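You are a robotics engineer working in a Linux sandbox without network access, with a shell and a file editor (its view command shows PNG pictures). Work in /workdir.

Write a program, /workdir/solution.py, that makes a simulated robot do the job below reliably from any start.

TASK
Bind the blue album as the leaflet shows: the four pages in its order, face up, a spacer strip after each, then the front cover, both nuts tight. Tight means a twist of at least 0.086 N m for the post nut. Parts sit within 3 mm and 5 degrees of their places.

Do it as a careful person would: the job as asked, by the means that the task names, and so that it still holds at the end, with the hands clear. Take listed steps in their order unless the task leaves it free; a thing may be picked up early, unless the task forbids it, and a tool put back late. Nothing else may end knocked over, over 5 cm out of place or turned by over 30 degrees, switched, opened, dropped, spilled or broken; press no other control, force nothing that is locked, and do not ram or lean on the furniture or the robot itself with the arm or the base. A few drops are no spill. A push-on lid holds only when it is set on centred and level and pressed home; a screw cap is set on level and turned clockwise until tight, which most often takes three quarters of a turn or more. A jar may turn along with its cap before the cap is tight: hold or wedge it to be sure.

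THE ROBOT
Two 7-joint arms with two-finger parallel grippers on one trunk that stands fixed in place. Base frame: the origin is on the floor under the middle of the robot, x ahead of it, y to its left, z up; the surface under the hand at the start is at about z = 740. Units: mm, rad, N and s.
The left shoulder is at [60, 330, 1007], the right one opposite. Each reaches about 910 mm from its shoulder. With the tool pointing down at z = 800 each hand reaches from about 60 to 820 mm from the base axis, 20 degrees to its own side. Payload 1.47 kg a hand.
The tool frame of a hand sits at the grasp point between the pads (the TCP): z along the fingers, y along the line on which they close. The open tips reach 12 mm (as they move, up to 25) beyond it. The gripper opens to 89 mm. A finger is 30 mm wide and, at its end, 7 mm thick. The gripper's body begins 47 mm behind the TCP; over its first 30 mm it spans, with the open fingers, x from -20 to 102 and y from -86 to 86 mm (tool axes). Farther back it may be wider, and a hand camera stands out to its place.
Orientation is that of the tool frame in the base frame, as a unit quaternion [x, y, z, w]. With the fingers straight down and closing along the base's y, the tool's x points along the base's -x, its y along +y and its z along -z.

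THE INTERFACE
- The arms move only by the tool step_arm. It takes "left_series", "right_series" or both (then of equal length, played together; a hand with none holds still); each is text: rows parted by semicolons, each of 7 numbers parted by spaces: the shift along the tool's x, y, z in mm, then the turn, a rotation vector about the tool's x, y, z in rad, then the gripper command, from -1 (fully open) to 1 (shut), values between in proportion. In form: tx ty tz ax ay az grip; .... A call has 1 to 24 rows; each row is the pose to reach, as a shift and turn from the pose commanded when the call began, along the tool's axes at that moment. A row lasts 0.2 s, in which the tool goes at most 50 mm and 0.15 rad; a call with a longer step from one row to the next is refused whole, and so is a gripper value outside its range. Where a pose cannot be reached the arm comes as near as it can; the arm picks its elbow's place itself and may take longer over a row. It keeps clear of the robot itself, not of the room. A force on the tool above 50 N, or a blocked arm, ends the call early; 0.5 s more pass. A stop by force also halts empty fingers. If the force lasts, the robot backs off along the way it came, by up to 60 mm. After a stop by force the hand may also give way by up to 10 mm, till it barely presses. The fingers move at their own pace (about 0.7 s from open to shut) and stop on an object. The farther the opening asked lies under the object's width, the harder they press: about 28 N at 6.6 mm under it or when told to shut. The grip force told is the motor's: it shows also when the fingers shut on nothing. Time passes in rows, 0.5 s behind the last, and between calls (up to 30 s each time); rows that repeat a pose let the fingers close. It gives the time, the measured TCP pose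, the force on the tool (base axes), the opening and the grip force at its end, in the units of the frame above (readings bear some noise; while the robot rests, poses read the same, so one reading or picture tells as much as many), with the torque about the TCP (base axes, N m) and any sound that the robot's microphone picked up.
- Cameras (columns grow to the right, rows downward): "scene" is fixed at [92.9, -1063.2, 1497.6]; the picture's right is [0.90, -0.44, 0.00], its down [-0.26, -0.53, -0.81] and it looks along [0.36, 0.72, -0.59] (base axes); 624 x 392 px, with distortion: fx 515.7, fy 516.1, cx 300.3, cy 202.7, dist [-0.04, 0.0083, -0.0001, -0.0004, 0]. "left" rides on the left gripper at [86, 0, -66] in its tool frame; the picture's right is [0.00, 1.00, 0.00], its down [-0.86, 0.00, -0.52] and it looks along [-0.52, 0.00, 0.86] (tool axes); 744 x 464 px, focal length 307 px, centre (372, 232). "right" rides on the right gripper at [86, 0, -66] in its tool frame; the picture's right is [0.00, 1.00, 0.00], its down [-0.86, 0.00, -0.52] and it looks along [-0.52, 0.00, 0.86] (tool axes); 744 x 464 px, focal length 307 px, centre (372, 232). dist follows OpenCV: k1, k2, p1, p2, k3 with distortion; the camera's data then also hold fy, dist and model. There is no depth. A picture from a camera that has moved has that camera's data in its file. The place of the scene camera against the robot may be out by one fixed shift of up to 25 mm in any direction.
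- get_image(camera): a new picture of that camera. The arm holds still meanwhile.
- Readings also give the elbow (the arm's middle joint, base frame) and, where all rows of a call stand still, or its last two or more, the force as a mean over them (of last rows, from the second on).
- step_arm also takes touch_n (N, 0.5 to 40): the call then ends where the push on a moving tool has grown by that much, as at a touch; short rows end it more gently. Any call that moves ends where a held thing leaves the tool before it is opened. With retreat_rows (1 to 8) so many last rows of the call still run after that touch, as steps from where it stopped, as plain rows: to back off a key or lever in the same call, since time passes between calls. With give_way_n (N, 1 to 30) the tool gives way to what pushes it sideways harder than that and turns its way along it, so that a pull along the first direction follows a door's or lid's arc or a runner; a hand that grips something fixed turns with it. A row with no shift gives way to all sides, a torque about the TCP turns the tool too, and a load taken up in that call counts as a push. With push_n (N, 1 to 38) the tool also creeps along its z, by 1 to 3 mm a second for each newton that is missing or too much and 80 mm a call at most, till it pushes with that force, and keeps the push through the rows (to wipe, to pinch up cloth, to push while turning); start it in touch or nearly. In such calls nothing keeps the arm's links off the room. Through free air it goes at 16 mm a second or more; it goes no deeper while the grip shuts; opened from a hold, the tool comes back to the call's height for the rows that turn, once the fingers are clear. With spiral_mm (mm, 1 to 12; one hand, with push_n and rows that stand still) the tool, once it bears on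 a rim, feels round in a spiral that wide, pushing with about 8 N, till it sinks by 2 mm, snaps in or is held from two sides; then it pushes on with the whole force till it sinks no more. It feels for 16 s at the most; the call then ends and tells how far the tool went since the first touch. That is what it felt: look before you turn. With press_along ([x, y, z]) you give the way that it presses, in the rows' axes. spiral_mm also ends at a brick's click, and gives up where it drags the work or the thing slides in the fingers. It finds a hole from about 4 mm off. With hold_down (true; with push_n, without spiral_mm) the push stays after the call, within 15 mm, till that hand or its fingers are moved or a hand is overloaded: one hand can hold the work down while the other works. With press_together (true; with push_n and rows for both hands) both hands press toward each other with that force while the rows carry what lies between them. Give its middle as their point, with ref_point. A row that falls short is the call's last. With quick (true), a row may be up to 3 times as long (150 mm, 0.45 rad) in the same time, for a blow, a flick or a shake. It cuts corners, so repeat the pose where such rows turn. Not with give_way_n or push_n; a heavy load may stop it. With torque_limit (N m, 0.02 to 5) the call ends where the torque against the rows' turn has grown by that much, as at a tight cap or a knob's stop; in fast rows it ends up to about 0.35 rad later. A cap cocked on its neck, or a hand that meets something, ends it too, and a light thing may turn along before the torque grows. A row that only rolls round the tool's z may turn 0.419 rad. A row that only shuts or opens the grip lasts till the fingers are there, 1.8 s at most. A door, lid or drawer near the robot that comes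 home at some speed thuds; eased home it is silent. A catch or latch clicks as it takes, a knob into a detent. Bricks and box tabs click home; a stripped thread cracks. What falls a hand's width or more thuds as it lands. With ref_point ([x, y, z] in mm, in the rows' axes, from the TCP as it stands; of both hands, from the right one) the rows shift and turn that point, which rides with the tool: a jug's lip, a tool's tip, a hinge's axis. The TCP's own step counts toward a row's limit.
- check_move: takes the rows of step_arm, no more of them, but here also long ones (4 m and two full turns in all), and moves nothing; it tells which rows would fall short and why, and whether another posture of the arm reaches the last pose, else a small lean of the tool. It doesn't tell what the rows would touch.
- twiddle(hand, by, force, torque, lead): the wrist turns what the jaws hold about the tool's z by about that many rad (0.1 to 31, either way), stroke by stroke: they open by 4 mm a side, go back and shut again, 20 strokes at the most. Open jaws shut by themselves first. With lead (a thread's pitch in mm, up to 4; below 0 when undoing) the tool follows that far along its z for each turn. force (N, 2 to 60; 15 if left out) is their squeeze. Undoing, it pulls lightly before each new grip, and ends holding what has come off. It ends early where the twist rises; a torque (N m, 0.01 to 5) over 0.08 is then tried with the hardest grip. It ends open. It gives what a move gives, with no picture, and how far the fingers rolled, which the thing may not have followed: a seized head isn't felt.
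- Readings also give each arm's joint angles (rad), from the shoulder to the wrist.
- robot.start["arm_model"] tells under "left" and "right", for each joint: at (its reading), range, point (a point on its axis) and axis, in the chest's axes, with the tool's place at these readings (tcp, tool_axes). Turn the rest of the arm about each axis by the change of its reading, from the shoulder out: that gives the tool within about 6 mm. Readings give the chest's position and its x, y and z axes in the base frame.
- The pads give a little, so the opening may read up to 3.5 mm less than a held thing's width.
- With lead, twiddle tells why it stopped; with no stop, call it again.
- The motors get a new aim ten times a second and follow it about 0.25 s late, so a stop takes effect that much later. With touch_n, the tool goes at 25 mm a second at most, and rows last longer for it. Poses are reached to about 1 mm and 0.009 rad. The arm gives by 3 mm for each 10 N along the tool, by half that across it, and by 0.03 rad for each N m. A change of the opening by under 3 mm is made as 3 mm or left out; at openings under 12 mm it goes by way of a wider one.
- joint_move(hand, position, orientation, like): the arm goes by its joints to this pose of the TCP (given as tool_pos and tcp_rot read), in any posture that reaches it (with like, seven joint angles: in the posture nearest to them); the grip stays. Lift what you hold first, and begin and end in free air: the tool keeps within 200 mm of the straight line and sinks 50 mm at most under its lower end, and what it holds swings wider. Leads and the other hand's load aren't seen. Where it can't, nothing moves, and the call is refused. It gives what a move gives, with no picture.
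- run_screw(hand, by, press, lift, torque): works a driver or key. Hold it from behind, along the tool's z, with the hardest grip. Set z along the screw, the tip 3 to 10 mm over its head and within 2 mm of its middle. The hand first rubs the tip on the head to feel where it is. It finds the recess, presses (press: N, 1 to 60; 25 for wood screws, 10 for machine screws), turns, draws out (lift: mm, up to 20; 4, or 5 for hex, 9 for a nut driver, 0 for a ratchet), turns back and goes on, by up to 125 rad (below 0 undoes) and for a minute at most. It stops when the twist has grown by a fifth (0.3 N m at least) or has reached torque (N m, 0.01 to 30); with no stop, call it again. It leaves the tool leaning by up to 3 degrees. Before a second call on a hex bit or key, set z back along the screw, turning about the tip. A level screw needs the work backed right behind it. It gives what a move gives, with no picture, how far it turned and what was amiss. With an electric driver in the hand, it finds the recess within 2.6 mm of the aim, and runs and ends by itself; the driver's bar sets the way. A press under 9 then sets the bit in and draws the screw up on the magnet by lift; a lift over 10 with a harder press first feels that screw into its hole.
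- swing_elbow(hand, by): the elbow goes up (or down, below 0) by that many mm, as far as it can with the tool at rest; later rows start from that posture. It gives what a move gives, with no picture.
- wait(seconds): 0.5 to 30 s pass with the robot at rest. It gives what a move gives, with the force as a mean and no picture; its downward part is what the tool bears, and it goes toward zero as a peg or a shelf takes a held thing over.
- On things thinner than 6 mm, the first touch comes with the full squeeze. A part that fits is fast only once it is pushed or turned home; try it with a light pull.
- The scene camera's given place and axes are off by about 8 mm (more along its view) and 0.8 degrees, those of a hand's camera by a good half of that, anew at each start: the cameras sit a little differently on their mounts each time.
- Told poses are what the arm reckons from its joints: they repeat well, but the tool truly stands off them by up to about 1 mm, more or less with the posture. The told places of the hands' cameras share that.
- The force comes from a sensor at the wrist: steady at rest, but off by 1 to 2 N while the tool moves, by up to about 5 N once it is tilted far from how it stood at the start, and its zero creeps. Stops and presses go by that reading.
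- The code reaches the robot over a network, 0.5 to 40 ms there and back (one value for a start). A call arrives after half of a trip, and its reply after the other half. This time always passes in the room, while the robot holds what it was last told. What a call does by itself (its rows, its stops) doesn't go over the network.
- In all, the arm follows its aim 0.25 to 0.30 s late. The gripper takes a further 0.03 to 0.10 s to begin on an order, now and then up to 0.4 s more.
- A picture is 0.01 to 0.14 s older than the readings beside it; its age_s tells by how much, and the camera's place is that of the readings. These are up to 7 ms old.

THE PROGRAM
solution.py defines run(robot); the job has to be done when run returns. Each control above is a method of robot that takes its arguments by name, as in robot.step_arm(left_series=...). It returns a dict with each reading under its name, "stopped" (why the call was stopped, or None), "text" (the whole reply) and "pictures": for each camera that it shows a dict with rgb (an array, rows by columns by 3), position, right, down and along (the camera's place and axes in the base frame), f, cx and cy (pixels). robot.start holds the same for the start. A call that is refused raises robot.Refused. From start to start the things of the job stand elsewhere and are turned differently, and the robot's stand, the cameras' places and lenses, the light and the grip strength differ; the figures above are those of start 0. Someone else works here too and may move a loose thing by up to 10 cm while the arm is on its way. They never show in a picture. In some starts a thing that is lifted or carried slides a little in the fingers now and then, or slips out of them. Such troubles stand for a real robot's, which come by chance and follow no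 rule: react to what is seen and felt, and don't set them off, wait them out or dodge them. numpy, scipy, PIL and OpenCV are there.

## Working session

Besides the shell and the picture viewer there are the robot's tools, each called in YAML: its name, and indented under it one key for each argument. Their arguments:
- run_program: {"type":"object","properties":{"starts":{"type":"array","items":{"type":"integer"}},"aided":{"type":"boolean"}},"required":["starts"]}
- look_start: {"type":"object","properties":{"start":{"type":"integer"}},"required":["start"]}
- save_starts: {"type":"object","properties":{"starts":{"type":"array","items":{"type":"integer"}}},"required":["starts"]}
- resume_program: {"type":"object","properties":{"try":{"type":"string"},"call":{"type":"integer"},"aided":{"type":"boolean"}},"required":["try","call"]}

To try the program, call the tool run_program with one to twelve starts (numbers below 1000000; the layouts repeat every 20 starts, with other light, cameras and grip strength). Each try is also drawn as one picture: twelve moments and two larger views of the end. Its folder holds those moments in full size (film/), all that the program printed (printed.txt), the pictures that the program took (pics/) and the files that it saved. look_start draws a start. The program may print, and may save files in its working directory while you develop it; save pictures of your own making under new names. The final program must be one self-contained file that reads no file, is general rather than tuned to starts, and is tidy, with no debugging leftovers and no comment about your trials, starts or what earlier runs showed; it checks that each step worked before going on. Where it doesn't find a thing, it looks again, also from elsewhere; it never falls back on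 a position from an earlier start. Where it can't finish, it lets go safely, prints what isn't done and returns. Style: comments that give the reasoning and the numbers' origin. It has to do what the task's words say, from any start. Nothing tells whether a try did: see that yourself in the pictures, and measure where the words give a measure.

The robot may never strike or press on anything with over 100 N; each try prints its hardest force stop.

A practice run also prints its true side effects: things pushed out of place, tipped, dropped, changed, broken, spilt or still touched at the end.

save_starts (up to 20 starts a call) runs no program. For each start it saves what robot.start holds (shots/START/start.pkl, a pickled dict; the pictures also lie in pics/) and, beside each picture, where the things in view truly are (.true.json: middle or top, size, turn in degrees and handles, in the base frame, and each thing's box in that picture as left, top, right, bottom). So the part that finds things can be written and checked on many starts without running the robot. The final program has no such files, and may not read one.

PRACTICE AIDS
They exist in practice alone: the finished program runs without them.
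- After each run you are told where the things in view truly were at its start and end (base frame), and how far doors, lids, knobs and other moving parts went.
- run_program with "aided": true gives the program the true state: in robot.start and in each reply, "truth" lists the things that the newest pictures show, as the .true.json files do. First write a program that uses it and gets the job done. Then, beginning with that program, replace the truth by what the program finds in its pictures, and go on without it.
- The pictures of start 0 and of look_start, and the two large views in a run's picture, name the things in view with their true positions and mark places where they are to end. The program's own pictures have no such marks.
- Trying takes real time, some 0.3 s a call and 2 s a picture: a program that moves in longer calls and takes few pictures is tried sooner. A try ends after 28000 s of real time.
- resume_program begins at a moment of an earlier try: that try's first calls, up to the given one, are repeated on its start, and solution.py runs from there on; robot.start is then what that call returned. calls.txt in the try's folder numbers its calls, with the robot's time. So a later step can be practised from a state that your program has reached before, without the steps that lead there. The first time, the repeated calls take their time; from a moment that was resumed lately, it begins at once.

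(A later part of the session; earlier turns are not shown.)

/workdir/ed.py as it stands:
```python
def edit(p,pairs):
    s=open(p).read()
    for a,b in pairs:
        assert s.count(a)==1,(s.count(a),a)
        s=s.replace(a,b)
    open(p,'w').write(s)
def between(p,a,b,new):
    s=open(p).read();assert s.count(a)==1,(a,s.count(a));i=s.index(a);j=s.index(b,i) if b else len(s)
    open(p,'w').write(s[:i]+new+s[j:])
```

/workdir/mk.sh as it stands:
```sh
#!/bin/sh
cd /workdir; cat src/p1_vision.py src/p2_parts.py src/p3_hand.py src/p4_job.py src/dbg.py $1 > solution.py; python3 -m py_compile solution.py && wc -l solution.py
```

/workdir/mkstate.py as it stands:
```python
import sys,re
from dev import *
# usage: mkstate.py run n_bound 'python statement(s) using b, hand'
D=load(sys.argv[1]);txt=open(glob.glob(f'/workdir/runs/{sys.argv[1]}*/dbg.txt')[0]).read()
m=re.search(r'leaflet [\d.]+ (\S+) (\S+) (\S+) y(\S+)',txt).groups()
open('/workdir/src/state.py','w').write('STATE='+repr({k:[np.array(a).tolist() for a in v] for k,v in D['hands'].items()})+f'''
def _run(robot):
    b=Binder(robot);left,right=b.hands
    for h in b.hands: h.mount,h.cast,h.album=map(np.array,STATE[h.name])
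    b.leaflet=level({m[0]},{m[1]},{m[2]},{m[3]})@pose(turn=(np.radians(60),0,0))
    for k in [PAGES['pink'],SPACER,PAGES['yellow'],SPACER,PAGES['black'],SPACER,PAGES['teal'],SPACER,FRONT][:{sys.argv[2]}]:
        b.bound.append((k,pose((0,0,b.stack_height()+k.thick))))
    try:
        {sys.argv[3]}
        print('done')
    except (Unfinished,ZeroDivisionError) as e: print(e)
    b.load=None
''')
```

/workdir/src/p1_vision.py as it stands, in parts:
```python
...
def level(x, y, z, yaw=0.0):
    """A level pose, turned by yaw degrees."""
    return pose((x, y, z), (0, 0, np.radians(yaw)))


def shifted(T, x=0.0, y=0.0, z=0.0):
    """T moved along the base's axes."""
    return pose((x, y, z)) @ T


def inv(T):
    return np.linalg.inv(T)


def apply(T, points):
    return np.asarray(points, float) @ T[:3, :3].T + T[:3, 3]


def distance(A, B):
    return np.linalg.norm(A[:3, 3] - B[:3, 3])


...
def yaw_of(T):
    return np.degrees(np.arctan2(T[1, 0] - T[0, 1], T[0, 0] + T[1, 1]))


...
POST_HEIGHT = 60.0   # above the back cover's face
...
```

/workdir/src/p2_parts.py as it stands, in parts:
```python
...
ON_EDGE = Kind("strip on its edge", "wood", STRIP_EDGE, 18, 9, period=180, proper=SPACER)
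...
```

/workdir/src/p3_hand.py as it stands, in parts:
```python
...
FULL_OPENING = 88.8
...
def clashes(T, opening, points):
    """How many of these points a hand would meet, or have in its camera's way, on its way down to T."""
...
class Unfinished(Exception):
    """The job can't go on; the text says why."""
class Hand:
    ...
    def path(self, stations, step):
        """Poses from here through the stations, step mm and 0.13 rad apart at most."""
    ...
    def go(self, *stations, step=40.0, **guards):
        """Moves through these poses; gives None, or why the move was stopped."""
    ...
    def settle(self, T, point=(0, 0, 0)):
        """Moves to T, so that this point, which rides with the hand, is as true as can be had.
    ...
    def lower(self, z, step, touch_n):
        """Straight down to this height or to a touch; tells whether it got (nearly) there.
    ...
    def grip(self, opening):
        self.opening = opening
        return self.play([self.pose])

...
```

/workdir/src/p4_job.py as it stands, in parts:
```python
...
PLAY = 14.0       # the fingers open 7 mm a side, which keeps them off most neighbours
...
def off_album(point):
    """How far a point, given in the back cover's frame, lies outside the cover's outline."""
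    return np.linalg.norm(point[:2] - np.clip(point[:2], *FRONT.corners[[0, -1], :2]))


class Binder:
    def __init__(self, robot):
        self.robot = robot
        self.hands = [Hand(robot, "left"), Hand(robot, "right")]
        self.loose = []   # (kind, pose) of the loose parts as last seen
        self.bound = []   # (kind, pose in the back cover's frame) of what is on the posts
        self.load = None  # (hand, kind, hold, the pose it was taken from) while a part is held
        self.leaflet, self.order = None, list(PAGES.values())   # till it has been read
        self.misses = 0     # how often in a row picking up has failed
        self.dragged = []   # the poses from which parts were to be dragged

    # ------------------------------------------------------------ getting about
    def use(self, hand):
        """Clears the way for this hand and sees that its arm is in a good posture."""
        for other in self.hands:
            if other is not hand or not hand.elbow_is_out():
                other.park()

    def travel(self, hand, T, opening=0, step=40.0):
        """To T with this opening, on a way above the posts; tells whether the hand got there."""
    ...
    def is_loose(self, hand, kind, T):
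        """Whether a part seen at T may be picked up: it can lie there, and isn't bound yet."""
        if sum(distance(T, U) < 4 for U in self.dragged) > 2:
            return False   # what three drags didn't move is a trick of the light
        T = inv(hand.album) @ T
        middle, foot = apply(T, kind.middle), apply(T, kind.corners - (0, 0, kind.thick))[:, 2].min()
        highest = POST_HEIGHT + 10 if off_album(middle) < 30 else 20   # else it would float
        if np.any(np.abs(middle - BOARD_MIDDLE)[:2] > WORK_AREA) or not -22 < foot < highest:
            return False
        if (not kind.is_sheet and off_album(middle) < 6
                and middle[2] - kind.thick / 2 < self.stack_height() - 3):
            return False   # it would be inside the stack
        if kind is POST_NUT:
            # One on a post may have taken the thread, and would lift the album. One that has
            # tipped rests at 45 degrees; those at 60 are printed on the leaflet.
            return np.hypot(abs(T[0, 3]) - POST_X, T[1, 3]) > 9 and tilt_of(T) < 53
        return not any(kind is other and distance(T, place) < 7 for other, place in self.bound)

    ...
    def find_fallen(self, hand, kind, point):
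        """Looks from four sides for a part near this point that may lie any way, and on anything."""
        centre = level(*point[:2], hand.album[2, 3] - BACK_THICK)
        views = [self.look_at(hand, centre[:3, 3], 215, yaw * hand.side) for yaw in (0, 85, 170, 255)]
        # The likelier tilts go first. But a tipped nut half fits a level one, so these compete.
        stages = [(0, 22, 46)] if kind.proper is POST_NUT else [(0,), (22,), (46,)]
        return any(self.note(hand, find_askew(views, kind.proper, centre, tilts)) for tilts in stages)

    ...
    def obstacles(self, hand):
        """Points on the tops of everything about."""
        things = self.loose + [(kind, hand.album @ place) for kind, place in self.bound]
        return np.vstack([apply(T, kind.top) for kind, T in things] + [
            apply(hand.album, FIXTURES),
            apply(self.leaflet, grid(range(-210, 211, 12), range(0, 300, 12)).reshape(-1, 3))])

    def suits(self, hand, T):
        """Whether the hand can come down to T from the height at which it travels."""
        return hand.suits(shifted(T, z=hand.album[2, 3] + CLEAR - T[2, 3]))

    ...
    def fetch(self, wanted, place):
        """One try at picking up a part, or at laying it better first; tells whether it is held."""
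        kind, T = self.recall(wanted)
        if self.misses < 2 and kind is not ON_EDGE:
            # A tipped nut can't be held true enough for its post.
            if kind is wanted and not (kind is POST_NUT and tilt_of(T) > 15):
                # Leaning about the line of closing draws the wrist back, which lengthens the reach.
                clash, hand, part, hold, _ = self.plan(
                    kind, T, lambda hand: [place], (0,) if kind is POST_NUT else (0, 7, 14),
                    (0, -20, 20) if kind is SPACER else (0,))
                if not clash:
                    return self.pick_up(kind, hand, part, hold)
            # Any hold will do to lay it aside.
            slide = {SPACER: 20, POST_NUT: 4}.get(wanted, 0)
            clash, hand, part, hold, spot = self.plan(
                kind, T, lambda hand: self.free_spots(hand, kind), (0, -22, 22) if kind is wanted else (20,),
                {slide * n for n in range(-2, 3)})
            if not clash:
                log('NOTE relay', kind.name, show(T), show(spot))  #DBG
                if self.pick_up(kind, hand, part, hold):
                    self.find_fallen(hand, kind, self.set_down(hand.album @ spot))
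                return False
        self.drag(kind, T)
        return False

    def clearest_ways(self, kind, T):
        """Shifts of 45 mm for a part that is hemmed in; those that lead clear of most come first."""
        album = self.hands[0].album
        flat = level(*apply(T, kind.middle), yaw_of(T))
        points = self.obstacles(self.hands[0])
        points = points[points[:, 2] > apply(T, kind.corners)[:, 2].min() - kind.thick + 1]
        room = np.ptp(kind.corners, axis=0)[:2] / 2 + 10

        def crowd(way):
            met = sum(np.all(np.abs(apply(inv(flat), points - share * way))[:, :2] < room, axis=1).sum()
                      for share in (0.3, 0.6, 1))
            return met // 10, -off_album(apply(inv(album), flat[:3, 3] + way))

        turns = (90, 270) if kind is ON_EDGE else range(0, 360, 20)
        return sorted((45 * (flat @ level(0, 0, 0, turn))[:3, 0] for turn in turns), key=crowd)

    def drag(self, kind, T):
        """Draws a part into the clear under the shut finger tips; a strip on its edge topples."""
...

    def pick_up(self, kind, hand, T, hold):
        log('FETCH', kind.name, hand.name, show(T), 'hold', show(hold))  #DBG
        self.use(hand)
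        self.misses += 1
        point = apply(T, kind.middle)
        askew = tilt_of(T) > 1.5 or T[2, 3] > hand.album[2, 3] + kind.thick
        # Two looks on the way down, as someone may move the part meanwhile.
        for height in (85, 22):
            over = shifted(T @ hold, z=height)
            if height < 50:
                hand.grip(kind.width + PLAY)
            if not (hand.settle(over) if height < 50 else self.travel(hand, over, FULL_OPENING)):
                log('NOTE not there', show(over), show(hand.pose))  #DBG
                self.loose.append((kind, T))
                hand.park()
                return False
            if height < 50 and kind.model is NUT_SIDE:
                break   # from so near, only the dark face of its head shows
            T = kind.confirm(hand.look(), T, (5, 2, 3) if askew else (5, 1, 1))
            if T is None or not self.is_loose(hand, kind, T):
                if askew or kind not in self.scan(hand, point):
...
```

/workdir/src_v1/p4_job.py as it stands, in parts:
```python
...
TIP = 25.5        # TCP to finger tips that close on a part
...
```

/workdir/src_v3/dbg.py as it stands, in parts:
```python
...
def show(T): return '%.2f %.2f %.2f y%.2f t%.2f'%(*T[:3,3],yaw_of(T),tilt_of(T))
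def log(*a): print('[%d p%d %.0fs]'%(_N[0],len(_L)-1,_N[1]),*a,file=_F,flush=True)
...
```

```bash
cd /workdir; W=170 ./L 034_start109 | grep -v 'cost ((0), 0, 0)' | awk '/chaos drop spacer/{n++} {a[NR]=$0} /STOP/{if(!s)s=NR} END{for(i=s-12;i<=s+8;i++)print a[i]}'; echo; W=170 ./L 034_start112 | grep -v 'cost ((0), 0, 0)' | awk '{a[NR]=$0} /STOP.*limit/{if(!s)s=NR} END{for(i=s-12;i<=s+8;i++)print a[i]}'
```

```text
[1188 p311 3876s] pressed 412.20 41.60 827.30 y177.94 t0.47 [ 0.5  0.9 -2. ]
[1189 p311 3881s] dragged 453.60 37.80 791.80 y177.71 t0.47 [-6.3  1.8  1.6]
[1199 p315 3900s] seen [('spacer strip', '523.86 99.36 757.54 y175.47 t1.37')]
[1199 p315 3900s] cost ((27), 20, 14)
[1199 p315 3900s] cost ((0), 40, 22)
[1199 p315 3900s] NOTE relay spacer strip 523.86 99.36 757.54 y175.47 t1.37 -180.00 180.00 5.00 y0.00 t0.00
[1199 p315 3900s] FETCH spacer strip left 523.86 99.36 757.54 y-4.53 t1.37 hold 51.82 0.00 20.26 y0.00 t22.00
[1224 p321 3943s] seen [('spacer strip', '523.83 99.10 757.41 y175.51 t1.47')]
[1224 p321 3943s] cost ((27), 20, 14)
[1224 p321 3943s] cost ((0), 40, 22)
[1224 p321 3943s] NOTE relay spacer strip 523.83 99.10 757.41 y175.51 t1.47 -180.00 180.00 5.00 y0.00 t0.00
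[1224 p321 3943s] FETCH spacer strip left 523.83 99.10 757.41 y-4.49 t1.47 hold 51.82 0.00 20.26 y0.00 t22.00
[1229 p322 3959s] STOP step_arm stopped in row 3 (left hand): the force on the tool passed its limit at 50 N (the readings are from after the stop); the commanded pose is
[1229 p322 3959s] NOTE not there 575.46 95.58 799.71 y-4.77 t22.39 576.40 95.70 813.70 y-4.56 t22.72
[1230 p322 3962s] NOTE drag spacer strip 523.64 99.14 757.77 y-4.49 t1.48 left 523.64 99.14 783.27 y-94.49 t0.00 [-4.32 44.79  0.  ] ((0), 0)
[1235 p322 3981s] pressed 523.30 98.70 782.00 y-94.62 t0.16 [ 0.3  0.7 -1.6]
[1236 p322 3986s] dragged 519.40 139.50 773.10 y-94.78 t0.23 [-1.4 -4.5  5.1]
[1246 p326 4008s] seen [('strip on its edge', '524.07 109.87 766.82 y175.90 t0.65')]
[1248 p326 4020s] END 1710.719650432



[401 p104 674s] dragged 528.10 92.50 774.10 y-89.84 t0.26 [-1.4 -1.2  2.6]
[410 p108 690s] seen [('spacer strip', '535.13 48.34 757.73 y0.12 t2.42')]
[410 p108 690s] cost ((159), 0, 7)
[410 p108 690s] cost ((70), 40, 22)
[410 p108 690s] NOTE drag spacer strip 535.13 48.34 757.73 y0.12 t2.42 right 535.13 48.34 783.23 y-89.88 t0.00 [34.41 29.    0.  ] ((0), 0)
[415 p108 711s] pressed 534.70 49.20 782.90 y-90.00 t0.16 [-0.8  1.5  0. ]
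[416 p108 716s] dragged 569.30 78.00 778.00 y-90.00 t0.26 [-0.4  1.4 -0.2]
[425 p112 732s] seen [('spacer strip', '535.32 48.30 758.17 y0.08 t2.02')]
[425 p112 732s] cost ((163), 0, 7)
[425 p112 732s] cost ((73), 40, 22)
[425 p112 732s] NOTE drag spacer strip 535.32 48.30 758.17 y0.08 t2.02 right 535.32 48.30 783.67 y-89.92 t0.00 [-22.55  38.94   0.  ] ((0), 0)
[432 p112 763s] pressed 535.40 49.10 783.00 y-89.84 t0.26 [-0.4  1.3  0.2]
[433 p112 767s] STOP step_arm stopped in row 18 (right hand): the force on the tool passed its limit at 50 N (the readings are from after the stop); the commanded pose is
[433 p112 767s] dragged 522.00 71.30 783.10 y-89.84 t0.11 [-1.5  1.   2.9]
[442 p116 783s] seen []
[442 p116 783s] seen []
[442 p116 783s] seen []
[447 p117 828s] seen [('front cover', '374.01 18.88 753.23 y-1.90 t0.20'), ('post nut', '446.90 64.95 765.80 y-0.00 t0.04')]
[450 p118 836s] seen [('front cover', '375.22 17.78 751.52 y-2.17 t0.36'), ('post nut', '447.53 -164.39 764.88 y-0.00 t0.03')]
[453 p119 844s] seen [('post nut', '448.16 65.22 765.55 y0.00 t0.01')]
[456 p120 852s] seen [('post nut', '448.80 -164.80 764.94 y-0.00 t0.04')]
```

```bash
cd /workdir; W=170 ./L 034_start109 'down|grip' | grep -v 'cost ((0), 0, 0)' | awk '/chaos drop spacer/{s=NR} {a[NR]=$0} END{for(i=s;i<=s+50;i++)print a[i]}'; echo; W=170 ./L 034_start112 'down|grip'| grep -v 'cost ((0), 0, 0)' | awk '/chaos drop spacer/{s=NR} {a[NR]=$0} END{for(i=s;i<=s+10;i++)print a[i]}'
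```

```text
[265 p65 396s] NOTE chaos drop spacer strip 11 15 0.42 23.08 93.27 y0.18 t0.01
[266 p65 400s] TRAVEL dropped 484.50 68.00 858.70 y0.00 t0.36 485.55 68.19 859.46 y0.25 t0.34 [-0.66  0.99  1.5   2.   -1.06  1.29 -1.89]
[272 p67 406s] FALLEN spacer strip [484.19  68.37 841.97]
[280 p71 420s] seen [('spacer strip', '484.42 101.32 757.32 y-1.66 t1.26')]
[280 p71 420s] cost ((135), 20, 0)
[280 p71 420s] cost ((46), 40, 22)
[280 p71 420s] NOTE drag spacer strip 484.42 101.32 757.32 y-1.66 t1.26 left 484.42 101.32 782.82 y-91.66 t0.00 [-6.53 44.52  0.  ] ((0), 0)
[284 p71 436s] pressed 484.40 101.40 782.00 y-91.78 t0.11 [0.1 0.1 0.9]
[285 p71 441s] dragged 477.40 146.60 773.90 y-91.78 t0.11 [0.2 0.1 0.1]
[302 p75 486s] seen [('spacer strip', '484.43 101.05 757.95 y-1.66 t1.47')]
[302 p75 486s] cost ((135), 0, 0)
[302 p75 486s] cost ((46), 40, 22)
[302 p75 486s] NOTE drag spacer strip 484.43 101.05 757.95 y-1.66 t1.47 left 484.43 101.05 783.45 y-91.66 t0.00 [35.29 27.92  0.  ] ((0), 0)
[309 p75 518s] pressed 484.40 100.80 782.40 y-91.94 t0.32 [-0.4  0.1  0.9]
[310 p75 523s] dragged 519.80 129.20 779.70 y-91.94 t0.32 [ 0.1 -0.1 -0.2]
[324 p79 562s] seen [('spacer strip', '484.44 100.94 757.64 y-1.63 t1.38')]
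[324 p79 562s] cost ((136), 0, 0)
[324 p79 562s] cost ((47), 40, 22)
[324 p79 562s] NOTE drag spacer strip 484.44 100.94 757.64 y-1.63 t1.38 left 484.44 100.94 783.14 y-91.63 t0.00 [44.98 -1.28  0.  ] ((0), 0)
[331 p79 594s] pressed 483.70 101.20 782.60 y-91.78 t0.00 [-0.1 -0.2  0.4]
[332 p79 599s] dragged 528.60 100.00 782.60 y-91.78 t0.16 [-3.7  0.3  6.7]
[346 p83 638s] seen []
[346 p83 638s] seen []
[346 p83 638s] seen []
[350 p84 678s] seen [('front cover', '324.78 68.20 752.83 y-1.82 t0.13'), ('post nut', '397.09 112.01 765.40 y-0.00 t0.03')]
[353 p85 686s] seen [('front cover', '321.97 67.51 751.42 y-1.85 t0.20'), ('post nut', '394.82 -114.54 764.49 y-0.00 t0.03')]
[356 p86 694s] seen [('post nut', '397.80 111.80 765.13 y0.00 t0.01')]
[359 p87 701s] seen [('post nut', '396.17 -115.00 764.68 y-0.00 t0.06')]
[362 p88 710s] seen [('front cover', '324.52 68.03 753.28 y-1.84 t0.61'), ('post nut', '398.20 -111.63 765.30 y-0.00 t0.04'), ('post nut', '397.05 110.53 765.36 y-0.00 t0
[365 p89 719s] seen [('front cover', '322.40 67.90 750.84 y-1.68 t0.33'), ('post nut', '394.32 109.26 764.45 y-0.00 t0.04'), ('post nut', '395.88 -112.39 764.40 y-0.00 t0
[368 p90 729s] seen [('post nut', '396.46 112.12 765.26 y-0.00 t0.02')]
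[371 p91 738s] seen [('post nut', '392.58 -115.76 764.39 y-0.00 t0.03')]
[374 p92 748s] seen [('post nut', '397.82 110.36 765.06 y0.00 t0.01')]
[377 p93 760s] seen [('front cover', '321.19 67.28 751.95 y-1.51 t1.75'), ('post nut', '396.77 -112.73 764.16 y0.00 t0.01')]
[392 p97 801s] seen []
[392 p97 801s] seen []
[392 p97 801s] seen []
[408 p101 873s] seen []
[408 p101 873s] seen []
[408 p101 873s] seen []
[423 p105 943s] seen [('strip on its edge', '413.89 40.60 812.28 y89.25 t9.36')]
[423 p105 943s] NOTE drag strip on its edge 413.89 40.60 812.28 y89.25 t9.36 left 413.89 40.60 837.78 y-0.75 t0.00 [-45.     0.59   0.  ] ((0), 0)
[430 p105 970s] pressed 412.40 40.30 825.40 y-0.69 t0.16 [ 0.  -0.4 -0.2]
[431 p105 975s] dragged 367.50 41.30 782.80 y-0.80 t0.16 [ 0.4 -0.1 -0.1]
[440 p109 989s] seen []
[440 p109 989s] seen []
[440 p109 989s] seen []
[443 p110 1028s] seen [('front cover', '324.78 68.18 753.14 y-1.88 t0.32'), ('post nut', '397.01 111.64 765.26 y-0.00 t0.03')]
[446 p111 1036s] seen [('front cover', '322.01 67.60 751.22 y-1.82 t0.26'), ('post nut', '394.89 -114.61 764.47 y-0.00 t0.02')]
[449 p112 1043s] seen [('post nut', '397.42 111.24 765.13 y0.00 t0.03')]
[452 p113 1050s] seen [('post nut', '395.57 -115.64 764.59 y-0.00 t0.05')]

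[363 p94 572s] NOTE chaos drop spacer strip 12 15 -0.00 0.00 93.65 y0.00 t0.00
[364 p94 576s] TRAVEL dropped 534.10 18.80 860.40 y0.23 t0.11 535.23 19.14 859.50 y0.24 t0.18 [-0.33  0.84  1.19  1.72 -0.84  1.19 -2.04]
[370 p96 583s] FALLEN spacer strip [534.    18.88 844.05]
[378 p100 596s] seen [('spacer strip', '534.36 51.51 760.63 y1.54 t20.28')]
[378 p100 596s] cost ((15), 20, 14)
[378 p100 596s] cost ((4), 40, 22)
[378 p100 596s] NOTE drag spacer strip 534.36 51.51 760.63 y1.54 t20.28 right 534.36 51.51 786.13 y-88.46 t0.00 [ 6.62 44.51  0.  ] ((0), 0)
[385 p100 627s] pressed 535.00 51.20 782.90 y-88.38 t0.16 [-0.9  1.2 -0.1]
[386 p100 632s] dragged 541.90 94.10 774.30 y-88.54 t0.26 [-2.9 -4.4  6.3]
[395 p104 648s] seen [('spacer strip', '535.30 48.35 757.39 y0.03 t1.74')]
[395 p104 648s] cost ((164), 20, 0)
```

```bash
cd /workdir; cat > /tmp/e.py <<'EOF'
import sys; sys.path.insert(0,'/workdir')
from ed import *
between('src/p4_job.py','    def clearest_ways(self','    def pick_up(','''    def shove(self, kind, T):
        """Pushes a part that is hemmed in 50 mm along, with the flat of the shut fingers.

        A strip on its edge is pushed near its top, so that it topples.
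        """
        flat = level(*(T @ kind.handle)[:3, 3], yaw_of(T))
        half = (18, 18) if kind.is_sheet else np.ptp(kind.corners, axis=0)[:2] / 2
        height, turns = (12, (90, 270)) if kind is ON_EDGE else (3, (0, 90, 180, 270))
        shares = np.linspace(0, 1, 4)
        options = []
        for hand, turn in itertools.product(self.hands, turns):
            ahead = flat @ level(0, 0, 0, turn)
            way = 55 * ahead[:3, 0]
            failed = sum(distance(T, U) < 4 and way @ other > 0 for U, other in self.shoved)
            points = self.obstacles(hand)
            local = [apply(inv(shifted(flat, *(s * way))), points) for s in shares[1:]]
            in_its_way = np.all(np.abs(np.array(local) - (0, 0, 51)) < (*half, 50), axis=2).sum()
            for aside, yaw in itertools.product((0, -6, 6, -12, 12), (90, -90)):
                # The shut fingers are 14 mm thick, and come down 5 mm behind it.
                start = ahead @ level(-half[turn // 90 % 2] - 12, aside, height + TIP, yaw)
                if self.suits(hand, start) and self.suits(hand, shifted(start, *way)):
                    # Moving sideways, the tips would catch even on a page: so 4 mm lower.
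                    met = sum(clashes(shifted(start, *(s * way - (0, 0, 4))), 0, points) for s in shares)
                    cost = (failed, met // 3, in_its_way // 10, abs(aside), -hand.side * T[1, 3],
                            -off_album(apply(inv(hand.album), flat[:3, 3] + way)))
                    options.append((cost, hand, start, way))
        if not options:
            raise Unfinished(f"the {kind.name} is out of reach")
        cost, hand, start, way = min(options, key=lambda option: option[0])
        log('NOTE shove', kind.name, show(T), hand.name, show(start), way, cost[:4])  #DBG
        self.shoved.append((T, way))
        self.misses = 0
        self.use(hand)
        if (self.travel(hand, shifted(start, z=75)) and hand.lower(start[2, 3] + 15, step=3, touch_n=4)
                and hand.lower(start[2, 3], step=1, touch_n=3)):
            hand.go(shifted(start, *way), step=2, touch_n=4)
            log('pressed', show(hand.pose), hand.force)  #DBG
            hand.go(shifted(hand.pose, *(-0.05 * way)))   # off it, or it would be lifted
        self.find_fallen(hand, kind, flat[:3, 3] + way / 2)

''')
edit('src/p4_job.py',[
("        self.drag(kind, T)\n","        self.shove(kind, T)\n"),
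("        self.dragged = []   # the poses from which parts were to be dragged\n","        self.shoved = []    # (pose, way) of each shove\n"),
("""        if sum(distance(T, U) < 4 for U in self.dragged) > 2:
            return False   # what three drags didn't move is a trick of the light""","""        if sum(distance(T, U) < 4 for U, _ in self.shoved) > 2:
            return False   # what three shoves didn't move is a trick of the light"""),
("""        highest = POST_HEIGHT + 10 if off_album(middle) < 30 else 20   # else it would float
""","""        # Higher than 20 mm it would float, unless it lies on the album or hangs on a post.
        highest = POST_HEIGHT + 10 if off_album(middle) <= (0 if kind is ON_EDGE else 30) else 20
"""),
("""            if height < 50:
                hand.grip(kind.width + PLAY)
            if not (hand.settle(over) if height < 50 else self.travel(hand, over, FULL_OPENING)):
""","""            if height > 50:
                there = self.travel(hand, over, FULL_OPENING)
            else:
                hand.grip(kind.width + PLAY)
                there = not hand.go(over, step=5, touch_n=6) and hand.settle(over)
            if not there:
"""),
])
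EOF
python3 /tmp/e.py; python3 mkstate.py 034_start109 7 'b.scan(left,left.album[:3,3]+(-160,182,0));b.find_fallen(left,SPACER,np.array([484,68,750.]));b.search=lambda k:(1/0 for _ in [0]);b.add(SPACER)'; ./mk.sh src/state.py; grep -n "def note" -A3 src/p4_job.py | head -2
```

```text
1419 solution.py
185:    def note(self, hand, seen):
186-        """Enters parts in the list of loose ones, in place of what it said; gives the new ones."""
```

resume_program:
  try: "034_start109"
  call: 272

```text
start 109: the program ran to its end; ended at 592 s after 75 calls; force stops 0; side effects: none; picture: runs/035_start109/film.png
truly, at the start (base frame, mm): pink page middle [335.0, -214.0, 755.0], turned -88.0 degrees; spacer strip middle [335.0, -345.0, 753.0], turned -87.0 degrees; yellow page middle [490.0, 216.0, 755.0], turned -93.0 degrees; spacer strip middle [335.0, 345.0, 753.0], turned -92.0 degrees; black page middle [490.0, -214.0, 755.0], turned -92.0 degrees; spacer strip middle [490.0, -345.0, 753.0], turned -93.0 degrees; teal page middle [335.0, 216.0, 755.0], turned -87.0 degrees; spacer strip middle [490.0, 345.0, 753.0], turned -88.0 degrees; front cover middle [322.0, 0.0, 755.0], turned -92.0 degrees; post nut middle [398.0, -113.0, 757.0], turned -90.0 degrees; post nut middle [398.0, 113.0, 757.0], turned -90.0 degrees; grey project board middle [410.0, 0.0, 747.0], turned -90.0 degrees; back cover middle [485.0, 0.0, 781.0], turned -90.0 degrees
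truly, at the end (base frame, mm): pink page middle [484.0, 1.0, 759.0], turned -90.0 degrees; yellow page middle [485.0, 1.0, 770.0], turned -90.0 degrees; black page middle [484.0, 1.0, 782.0], turned -90.0 degrees; teal page middle [485.0, 1.0, 794.0], turned -90.0 degrees; spacer strip middle [484.0, 69.0, 796.0], turned -90.0 degrees; front cover middle [322.0, 0.0, 755.0], turned -92.0 degrees; post nut middle [398.0, -113.0, 757.0], turned -90.0 degrees; post nut middle [321.0, 115.0, 757.0], turned -92.0 degrees; back cover middle [485.0, 0.0, 781.0], turned -90.0 degrees; grey project board middle [410.0, 0.0, 747.0], turned -90.0 degrees; album leaflet middle [752.0, 68.0, 873.0], turned -87.0 degrees
done
```

```bash
cd /workdir; ./L 035 'down|grip'
```

```text
[2 p0 409s] seen [('front cover', '324.32 68.21 752.87 y-1.82 t0.22'), ('post nut', '396.63 111.91 765.34 y-0.00 t0.04')]
[10 p4 426s] seen [('spacer strip', '484.31 101.28 757.33 y-1.69 t1.71')]
[10 p4 426s] cost ((131), 20, 14)
[10 p4 426s] cost ((44), 40, 22)
[10 p4 426s] NOTE shove spacer strip 484.31 101.28 757.33 y-1.69 t1.71 left 548.64 111.12 776.84 y-91.69 t0.00 [-54.98   1.62   0.  ] (0, (0), (46), 12)
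[15 p4 448s] pressed 493.50 113.20 777.00 y-91.78 t0.16 [ 0.2  0.2 -0.2]
[29 p8 482s] seen [('spacer strip', '434.58 102.52 757.52 y-1.83 t0.57')]
[29 p8 482s] cost ((36), 0, 14)
[29 p8 482s] cost ((21), 0, 22)
[29 p8 482s] NOTE shove spacer strip 434.58 102.52 757.52 y-1.83 t0.57 left 498.74 106.38 777.02 y-91.83 t0.00 [-54.97   1.75   0.  ] ((0), (0), (91), 6)
[37 p8 521s] pressed 443.30 107.60 777.00 y-92.11 t0.41 [ 0.4 -0.1 -0.2]
[50 p12 549s] seen [('spacer strip', '385.25 104.63 757.18 y-2.14 t0.10')]
[50 p12 549s] cost ((0), 20, 0)
[50 p12 549s] FETCH spacer strip left 385.25 104.63 757.18 y-2.14 t0.10 hold -20.00 0.00 16.50 y0.00 t0.00
[60 p14 574s] down 0.03 -0.03 -0.08 y0.15 t0.21 [ 0.  -0.3 -0.1]
[61 p14 575s] grip 18.1 0.04 -0.13 0.42 y0.15 t0.32 [ 0.2 -0.5  1.4]
[75 p17 592s] END 17.455949709
```

```bash
cd /workdir; python3 mkstate.py 034_start112 7 'b.scan(left,left.album[:3,3]+(-160,182,0));b.find_fallen(right,SPACER,np.array([534,18,750.]));b.search=lambda k:(1/0 for _ in [0]);b.add(SPACER)'; ./mk.sh src/state.py
```

```text
1419 solution.py
```

resume_program:
  try: "034_start112"
  call: 370

```text
start 112: the program ran to its end; ended at 738 s after 71 calls; force stops 0; side effects: none; picture: runs/036_start112/film.png
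truly, at the start (base frame, mm): pink page middle [385.0, -264.0, 755.0], turned -88.0 degrees; spacer strip middle [385.0, -395.0, 753.0], turned -87.0 degrees; yellow page middle [540.0, 166.0, 755.0], turned -93.0 degrees; spacer strip middle [376.0, 312.0, 753.0], turned 28.0 degrees; black page middle [540.0, -264.0, 755.0], turned -92.0 degrees; spacer strip middle [539.0, -386.0, 753.0], turned 95.0 degrees; teal page middle [385.0, 166.0, 755.0], turned -87.0 degrees; spacer strip middle [540.0, 295.0, 753.0], turned -88.0 degrees; front cover middle [372.0, -50.0, 755.0], turned -92.0 degrees; post nut middle [448.0, -163.0, 757.0], turned -90.0 degrees; post nut middle [448.0, 63.0, 757.0], turned -90.0 degrees; grey project board middle [460.0, -50.0, 747.0], turned -90.0 degrees; back cover middle [535.0, -50.0, 781.0], turned -90.0 degrees; album leaflet middle [767.0, -80.0, 873.0], turned -83.0 degrees
truly, at the end (base frame, mm): pink page middle [535.0, -49.0, 759.0], turned -90.0 degrees; spacer strip middle [535.0, 18.0, 760.0], turned -90.0 degrees; yellow page middle [535.0, -48.0, 770.0], turned -90.0 degrees; black page middle [535.0, -48.0, 782.0], turned -90.0 degrees; spacer strip middle [535.0, 19.0, 772.0], turned 90.0 degrees; teal page middle [535.0, -49.0, 794.0], turned -90.0 degrees; spacer strip middle [535.0, 18.0, 796.0], turned 90.0 degrees; front cover middle [372.0, -50.0, 755.0], turned -92.0 degrees; post nut middle [448.0, -163.0, 757.0], turned -90.0 degrees; post nut middle [441.0, 69.0, 757.0], turned -107.0 degrees; back cover middle [535.0, -50.0, 781.0], turned -90.0 degrees; grey project board middle [460.0, -50.0, 747.0], turned -90.0 degrees; album leaflet middle [767.0, -80.0, 873.0], turned -83.0 degrees
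done
```

```bash
cd /workdir; ./L 036 'down|grip'; python3 mkstate.py 020_start100 7 'b.scan(right,right.album[:3,3]+(-160,-318,0));b.find_fallen(right,SPACER,np.array([545,-100,750.]));b.search=lambda k:(1/0 for _ in [0]);b.add(SPACER)'; ./mk.sh src/state.py
```

```text
[2 p0 585s] seen [('front cover', '373.88 18.86 753.44 y-1.91 t0.23'), ('post nut', '447.01 64.76 765.74 y-0.00 t0.03')]
[11 p4 605s] seen [('spacer strip', '535.36 50.91 759.99 y1.49 t21.05')]
[11 p4 605s] cost ((17), 20, 14)
[11 p4 605s] cost ((5), 40, 22)
[11 p4 605s] NOTE shove spacer strip 535.36 50.91 759.99 y1.49 t21.05 right 599.13 61.34 780.09 y-88.51 t0.00 [-54.98  -1.43   0.  ] (0, (0), (9), 12)
[17 p4 631s] pressed 544.10 59.80 780.00 y-88.38 t0.16 [-0.6  1.6  0. ]
[27 p8 648s] seen [('spacer strip', '486.40 48.62 757.75 y1.97 t0.27')]
[27 p8 648s] cost ((58), 0, 14)
[27 p8 648s] cost ((53), 0, 22)
[27 p8 648s] NOTE shove spacer strip 486.40 48.62 757.75 y1.97 t0.27 right 549.99 62.80 777.25 y-88.03 t0.00 [-54.97  -1.89   0.  ] ((0), (0), (29), 12)
[33 p8 674s] pressed 495.00 61.70 777.50 y-88.06 t0.11 [-0.7  1.2 -0.2]
[43 p12 691s] seen [('spacer strip', '437.38 46.92 757.58 y2.35 t0.31')]
[43 p12 691s] cost ((0), 20, 14)
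[43 p12 691s] FETCH spacer strip left 437.38 46.92 757.58 y2.35 t0.31 hold -27.07 0.00 19.37 y0.00 t14.00
[56 p14 720s] down 0.14 -0.34 2.76 y-0.20 t0.21 [ 0.4 -0.5  0.6]
[57 p14 722s] grip 17.8 0.26 0.36 3.14 y-0.20 t0.21 [ 0.6 -0.4  1.1]
[71 p17 738s] END 16.057313465
1419 solution.py
```

resume_program:
  try: "020_start100"
  call: 266

```text
start 100: the program ran to its end; ended at 598 s after 59 calls; force stops 0; side effects: none; picture: runs/037_start100/film.png
truly, at the start (base frame, mm): pink page middle [435.0, -264.0, 755.0], turned -88.0 degrees; spacer strip middle [435.0, -395.0, 753.0], turned -87.0 degrees; yellow page middle [590.0, 166.0, 755.0], turned -93.0 degrees; spacer strip middle [435.0, 295.0, 753.0], turned -92.0 degrees; black page middle [590.0, -264.0, 755.0], turned -92.0 degrees; spacer strip middle [590.0, -395.0, 753.0], turned -93.0 degrees; teal page middle [435.0, 166.0, 755.0], turned -87.0 degrees; spacer strip middle [590.0, 295.0, 753.0], turned -88.0 degrees; front cover middle [422.0, -50.0, 755.0], turned -92.0 degrees; post nut middle [498.0, -163.0, 757.0], turned -90.0 degrees; post nut middle [498.0, 63.0, 757.0], turned -90.0 degrees; grey project board middle [510.0, -50.0, 747.0], turned -90.0 degrees; back cover middle [585.0, -50.0, 781.0], turned -90.0 degrees; album leaflet middle [793.0, -128.0, 873.0], turned -92.0 degrees
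truly, at the end (base frame, mm): pink page middle [585.0, -49.0, 759.0], turned -90.0 degrees; spacer strip middle [585.0, 19.0, 796.0], turned -90.0 degrees; yellow page middle [585.0, -49.0, 771.0], turned -90.0 degrees; spacer strip middle [585.0, 18.0, 784.0], turned -90.0 degrees; black page middle [585.0, -49.0, 782.0], turned -90.0 degrees; spacer strip middle [585.0, 18.0, 772.0], turned -90.0 degrees; teal page middle [585.0, -49.0, 794.0], turned -90.0 degrees; spacer strip middle [585.0, 18.0, 760.0], turned -90.0 degrees; front cover middle [422.0, -50.0, 755.0], turned -92.0 degrees; post nut middle [498.0, -163.0, 757.0], turned -90.0 degrees; post nut middle [498.0, 63.0, 757.0], turned -90.0 degrees; back cover middle [585.0, -49.0, 781.0], turned -90.0 degrees; grey project board middle [510.0, -50.0, 747.0], turned -90.0 degrees; album leaflet middle [793.0, -128.0, 873.0], turned -92.0 degrees
done
```

```bash
cd /workdir; ./L 037 'down|grip'; python3 mkstate.py 020_start104 7 'b.scan(left,left.album[:3,3]+(-160,182,0));b.find_fallen(left,SPACER,np.array([600,170,750.]));b.search=lambda k:(1/0 for _ in [0]);b.add(SPACER)'; ./mk.sh src/state.py
```

```text
[3 p0 471s] seen [('front cover', '423.55 18.22 752.74 y-2.04 t0.11'), ('post nut', '496.38 -163.77 765.04 y-0.00 t0.03')]
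[11 p4 488s] seen [('spacer strip', '529.68 -137.03 763.65 y0.60 t2.60')]
[11 p4 488s] cost ((10), 0, 0)
[11 p4 488s] cost ((6), 20, 22)
[11 p4 488s] NOTE shove spacer strip 529.68 -137.03 763.65 y0.60 t2.60 right 593.76 -147.95 783.16 y90.60 t0.00 [-55.    -0.58   0.  ] (0, (0), (0), 12)
[16 p4 511s] pressed 539.10 -148.60 783.00 y90.49 t0.11 [ 0.3 -0.1  0.4]
[33 p8 554s] seen [('spacer strip', '479.60 -141.11 760.63 y0.58 t4.03')]
[33 p8 554s] cost ((0), 20, 0)
[33 p8 554s] FETCH spacer strip right 479.60 -141.11 760.63 y0.58 t4.03 hold -20.00 0.00 16.50 y0.00 t0.00
[43 p10 579s] down 0.05 0.64 3.17 y0.41 t0.22 [0.1 0.1 0.4]
[44 p10 580s] grip 18.2 -0.13 -0.26 3.58 y0.41 t0.22 [1.  0.5 1.2]
[59 p13 598s] END 14.155065636
1419 solution.py
```

resume_program:
  try: "020_start104"
  call: 660

```text
start 104: the program ran to its end; ended at 1835 s after 52 calls; force stops 0; side effects: none; picture: runs/038_start104/film.png
truly, at the start (base frame, mm): pink page middle [485.0, -164.0, 755.0], turned -88.0 degrees; spacer strip middle [485.0, -295.0, 753.0], turned -87.0 degrees; yellow page middle [640.0, 266.0, 755.0], turned -93.0 degrees; spacer strip middle [485.0, 395.0, 753.0], turned -92.0 degrees; black page middle [640.0, -164.0, 755.0], turned -92.0 degrees; spacer strip middle [624.0, -292.0, 753.0], turned 107.0 degrees; teal page middle [485.0, 266.0, 755.0], turned -87.0 degrees; spacer strip middle [640.0, 395.0, 753.0], turned -88.0 degrees; front cover middle [472.0, 50.0, 755.0], turned -92.0 degrees; post nut middle [548.0, -63.0, 757.0], turned -90.0 degrees; post nut middle [548.0, 163.0, 757.0], turned -90.0 degrees; grey project board middle [560.0, 50.0, 747.0], turned -90.0 degrees; back cover middle [635.0, 50.0, 781.0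], turned -90.0 degrees
truly, at the end (base frame, mm): pink page middle [635.0, 51.0, 759.0], turned -90.0 degrees; yellow page middle [634.0, 51.0, 770.0], turned -90.0 degrees; spacer strip middle [634.0, 118.0, 796.0], turned 90.0 degrees; black page middle [636.0, 51.0, 782.0], turned -89.0 degrees; spacer strip middle [635.0, 119.0, 760.0], turned 90.0 degrees; teal page middle [635.0, 52.0, 794.0], turned -90.0 degrees; front cover middle [472.0, 50.0, 755.0], turned -92.0 degrees; post nut middle [548.0, -63.0, 757.0], turned -91.0 degrees; post nut middle [548.0, 163.0, 757.0], turned -90.0 degrees; back cover middle [635.0, 50.0, 781.0], turned -90.0 degrees; grey project board middle [560.0, 50.0, 747.0], turned -90.0 degrees; album leaflet middle [902.0, 135.0, 873.0], turned -100.0 degrees
done
```

```bash
cd /workdir; ./L 038 'down|grip'
```

```text
[2 p0 1722s] seen [('front cover', '473.53 117.74 753.63 y-1.85 t0.27'), ('post nut', '546.55 163.75 765.96 y-0.00 t0.03')]
[10 p4 1739s] seen [('strip on its edge', '605.42 193.76 766.28 y90.78 t0.45')]
[10 p4 1739s] NOTE shove strip on its edge 605.42 193.76 766.28 y90.78 t0.45 left 589.05 193.48 785.78 y90.78 t0.00 [54.99  0.74  0.  ] (0, (0), (0), 0)
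[18 p4 1777s] pressed 644.20 194.40 786.20 y90.40 t0.51 [ 0.6  0.2 -1.1]
[28 p8 1794s] seen [('spacer strip', '619.07 193.89 757.03 y90.83 t0.63')]
[28 p8 1794s] cost ((0), 0, 0)
[28 p8 1794s] FETCH spacer strip left 619.07 193.89 757.03 y90.83 t0.63 hold 0.00 0.00 16.50 y0.00 t0.00
[38 p10 1816s] down 0.06 -0.07 -0.28 y0.05 t0.30 [-0.2  0.1 -0.5]
[39 p10 1817s] grip 18.0 0.15 -0.37 0.12 y0.05 t0.27 [ 1.   0.3 -0.2]
[52 p13 1835s] END 15.511368669
```

```bash
cd /workdir; for s in 108 110 111 113; do echo == $s; W=140 ./L 034_start$s | grep -E 'NOTE|STOP|TRAV|FALL|END|REFUS|seen \[\]' | grep -v 'TRAVEL dropped'; done; ./mk.sh src/chaos.py
```

```text
== 108
[54 p19 89s] NOTE chaos drop pink page 7 14 -55.63 -78.23 84.06 y0.72 t0.06
[61 p21 99s] FALLEN pink page [507.34 -38.77 835.56]
[184 p50 282s] NOTE chaos drop black page 7 12 1.62 -47.97 84.08 y-0.46 t0.03
[191 p52 291s] FALLEN black page [534.29   0.88 835.72]
[221 p61 351s] FALLEN black page [537.44 -59.97 772.16]
[272 p72 444s] NOTE chaos drop spacer strip 16 20 0.25 -24.32 92.97 y-0.18 t0.02
[279 p74 455s] FALLEN spacer strip [534.2   68.38 843.37]
[378 p95 628s] NOTE chaos drop front cover 6 10 -22.95 0.03 84.52 y-0.32 t0.03
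[387 p97 647s] FALLEN front cover [535.24   1.12 835.82]
[402 p101 685s] seen []
[402 p101 685s] seen []
[444 p109 780s] NOTE chaos drop post nut 4 9 -8.78 15.06 96.87 y-0.04 t0.06
[450 p110 790s] FALLEN post nut [567.3   68.76 849.69]
[465 p114 828s] NOTE drag nut on its side 568.37 101.07 766.28 y-157.16 t8.88 left 565.62 99.89 791.96 y-97.16 t0.00 [ 5.61 44.65  0.  ] ((0
[489 p118 911s] NOTE drag nut on its side 566.10 108.55 767.03 y-163.38 t6.45 left 563.23 107.68 792.69 y-103.38 t0.00 [-5.19 44.7   0.  ] (
[507 p122 973s] NOTE drag nut on its side 560.26 131.38 767.23 y-166.73 t2.89 left 557.35 130.69 792.84 y103.27 t0.00 [-2.57 44.93  0.  ] ((
[522 p126 1018s] NOTE drag nut on its side 556.68 146.74 766.61 y-167.96 t2.03 left 553.75 146.12 792.22 y102.04 t0.00 [-1.6  44.97  0.  ] (
[537 p130 1062s] NOTE relay nut on its side 553.05 163.25 766.58 y-167.74 t14.44 -180.00 180.00 20.00 y90.00 t70.00
[624 p142 1386s] NOTE chaos drop post nut 6 11 -46.73 -44.91 96.50 y-0.03 t0.01
[629 p143 1392s] FALLEN post nut [500.5   67.68 848.89]
[701 p153 1684s] END 154.358167504
== 110
[242 p57 386s] STOP step_arm stopped in row 12 (left hand): the held thing left the tool; the commanded pose is now the measured one
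[242 p57 386s] TRAVEL stopped in row 12 (left hand): the held thing left the tool; the commanded pose is now the measured one 612.20 116.10 
[248 p59 392s] FALLEN spacer strip [612.1  116.3  848.26]
[322 p76 502s] NOTE chaos drop post nut 6 9 31.40 0.00 96.92 y0.00 t0.00
[327 p77 508s] FALLEN post nut [666.61  68.13 850.83]
[390 p88 775s] NOTE chaos drop post nut 4 11 -60.36 -89.96 96.50 y-0.06 t0.05
[395 p89 781s] FALLEN post nut [588.08  22.96 849.46]
[403 p93 793s] NOTE drag nut on its side 545.09 11.41 763.76 y-84.03 t27.96 left 545.45 8.44 789.46 y-174.03 t0.00 [-44.89   3.16   0.  ] ((
[423 p97 862s] NOTE relay nut on its side 519.64 10.13 766.24 y-86.32 t10.63 -180.00 -320.00 20.00 y-90.00 t70.00
[510 p108 1217s] END 67.683438314
== 111
[79 p24 126s] NOTE chaos drop spacer strip 15 21 -22.52 -70.26 92.40 y-6.10 t0.04
[86 p26 137s] FALLEN spacer strip [576.78 -53.65 843.37]
[141 p37 235s] NOTE chaos drop yellow page 4 12 4.48 118.77 84.60 y-1.69 t0.20
[148 p39 244s] FALLEN yellow page [587.21 -28.09 837.68]
[156 p43 257s] seen []
[240 p60 400s] NOTE chaos drop spacer strip 9 22 -67.97 162.04 93.79 y88.28 t0.13
[249 p62 418s] FALLEN spacer strip [527.64 102.33 846.78]
[366 p89 597s] NOTE chaos drop post nut 8 12 18.01 -20.10 96.53 y-0.02 t0.04
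[371 p90 604s] FALLEN post nut [615.61 -30.16 847.84]
[431 p101 857s] NOTE chaos drop post nut 3 6 -32.60 -0.00 96.82 y0.00 t0.00
[436 p102 863s] FALLEN post nut [551.36 -33.02 849.32]
[444 p106 876s] NOTE relay nut upside down 537.51 11.65 759.60 y-0.00 t2.06 -180.00 240.00 20.00 y90.00 t70.00
[478 p112 968s] NOTE relay nut on its side 401.31 206.94 766.81 y92.94 t4.18 -180.00 240.00 20.00 y90.00 t70.00
[552 p123 1270s] END 85.683720895
== 113
[73 p24 115s] NOTE chaos drop spacer strip 18 21 0.00 0.00 92.92 y-0.00 t0.00
[80 p26 126s] FALLEN spacer strip [532.33  69.33 841.42]
[123 p37 207s] NOTE chaos drop yellow page 5 12 3.56 95.25 85.28 y-1.34 t0.03
[130 p39 216s] FALLEN yellow page [535.92  48.62 837.66]
[138 p43 230s] seen []
[138 p43 230s] seen []
[138 p43 230s] seen []
[178 p57 372s] seen []
[217 p64 444s] NOTE chaos drop spacer strip 13 20 1.29 -97.27 92.66 y-0.71 t0.02
[218 p64 445s] STOP step_arm stopped in row 4 (right hand): the held thing left the tool; the commanded pose is now the measured one
[224 p66 453s] FALLEN spacer strip [ 538.88 -277.23  845.66]
[274 p77 539s] NOTE chaos drop black page 8 12 0.82 -23.96 84.19 y-0.24 t0.01
[281 p79 549s] FALLEN black page [534.27   2.06 836.  ]
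[324 p90 620s] NOTE chaos drop spacer strip 13 16 0.00 -0.00 93.82 y0.00 t0.00
[331 p92 631s] FALLEN spacer strip [533.88  68.05 841.32]
[401 p108 732s] NOTE chaos drop spacer strip 6 15 2.20 138.00 93.72 y0.99 t0.14
[408 p110 742s] FALLEN spacer strip [536.49 160.31 846.12]
[453 p121 826s] STOP step_arm stopped in row 4 (left hand): the held thing left the tool; the commanded pose is now the measured one
[453 p121 826s] TRAVEL stopped in row 4 (left hand): the held thing left the tool; the commanded pose is now the measured one 436.10 -14.80 
[459 p123 833s] FALLEN front cover [436.29  -0.84 837.81]
[505 p135 914s] NOTE chaos drop post nut 9 12 31.40 -0.00 97.00 y-0.00 t0.00
[510 p136 921s] FALLEN post nut [565.75  68.31 848.8 ]
[540 p143 978s] NOTE regrip 3.82 0.28 0.00 y0.00 t0.46
[577 p147 1175s] NOTE chaos drop post nut 2 6 -51.15 14.95 96.50 y-0.14 t0.03
[582 p148 1180s] FALLEN post nut [501.95  68.61 849.26]
[596 p152 1214s] NOTE relay nut upside down 465.49 127.39 758.72 y-0.00 t1.84 -180.00 180.00 20.00 y90.00 t70.00
[630 p158 1291s] NOTE relay nut on its side 360.24 249.07 766.41 y92.76 t3.83 -180.00 140.00 20.00 y90.00 t70.00
[709 p169 1596s] END 196.289817532
1431 solution.py
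```

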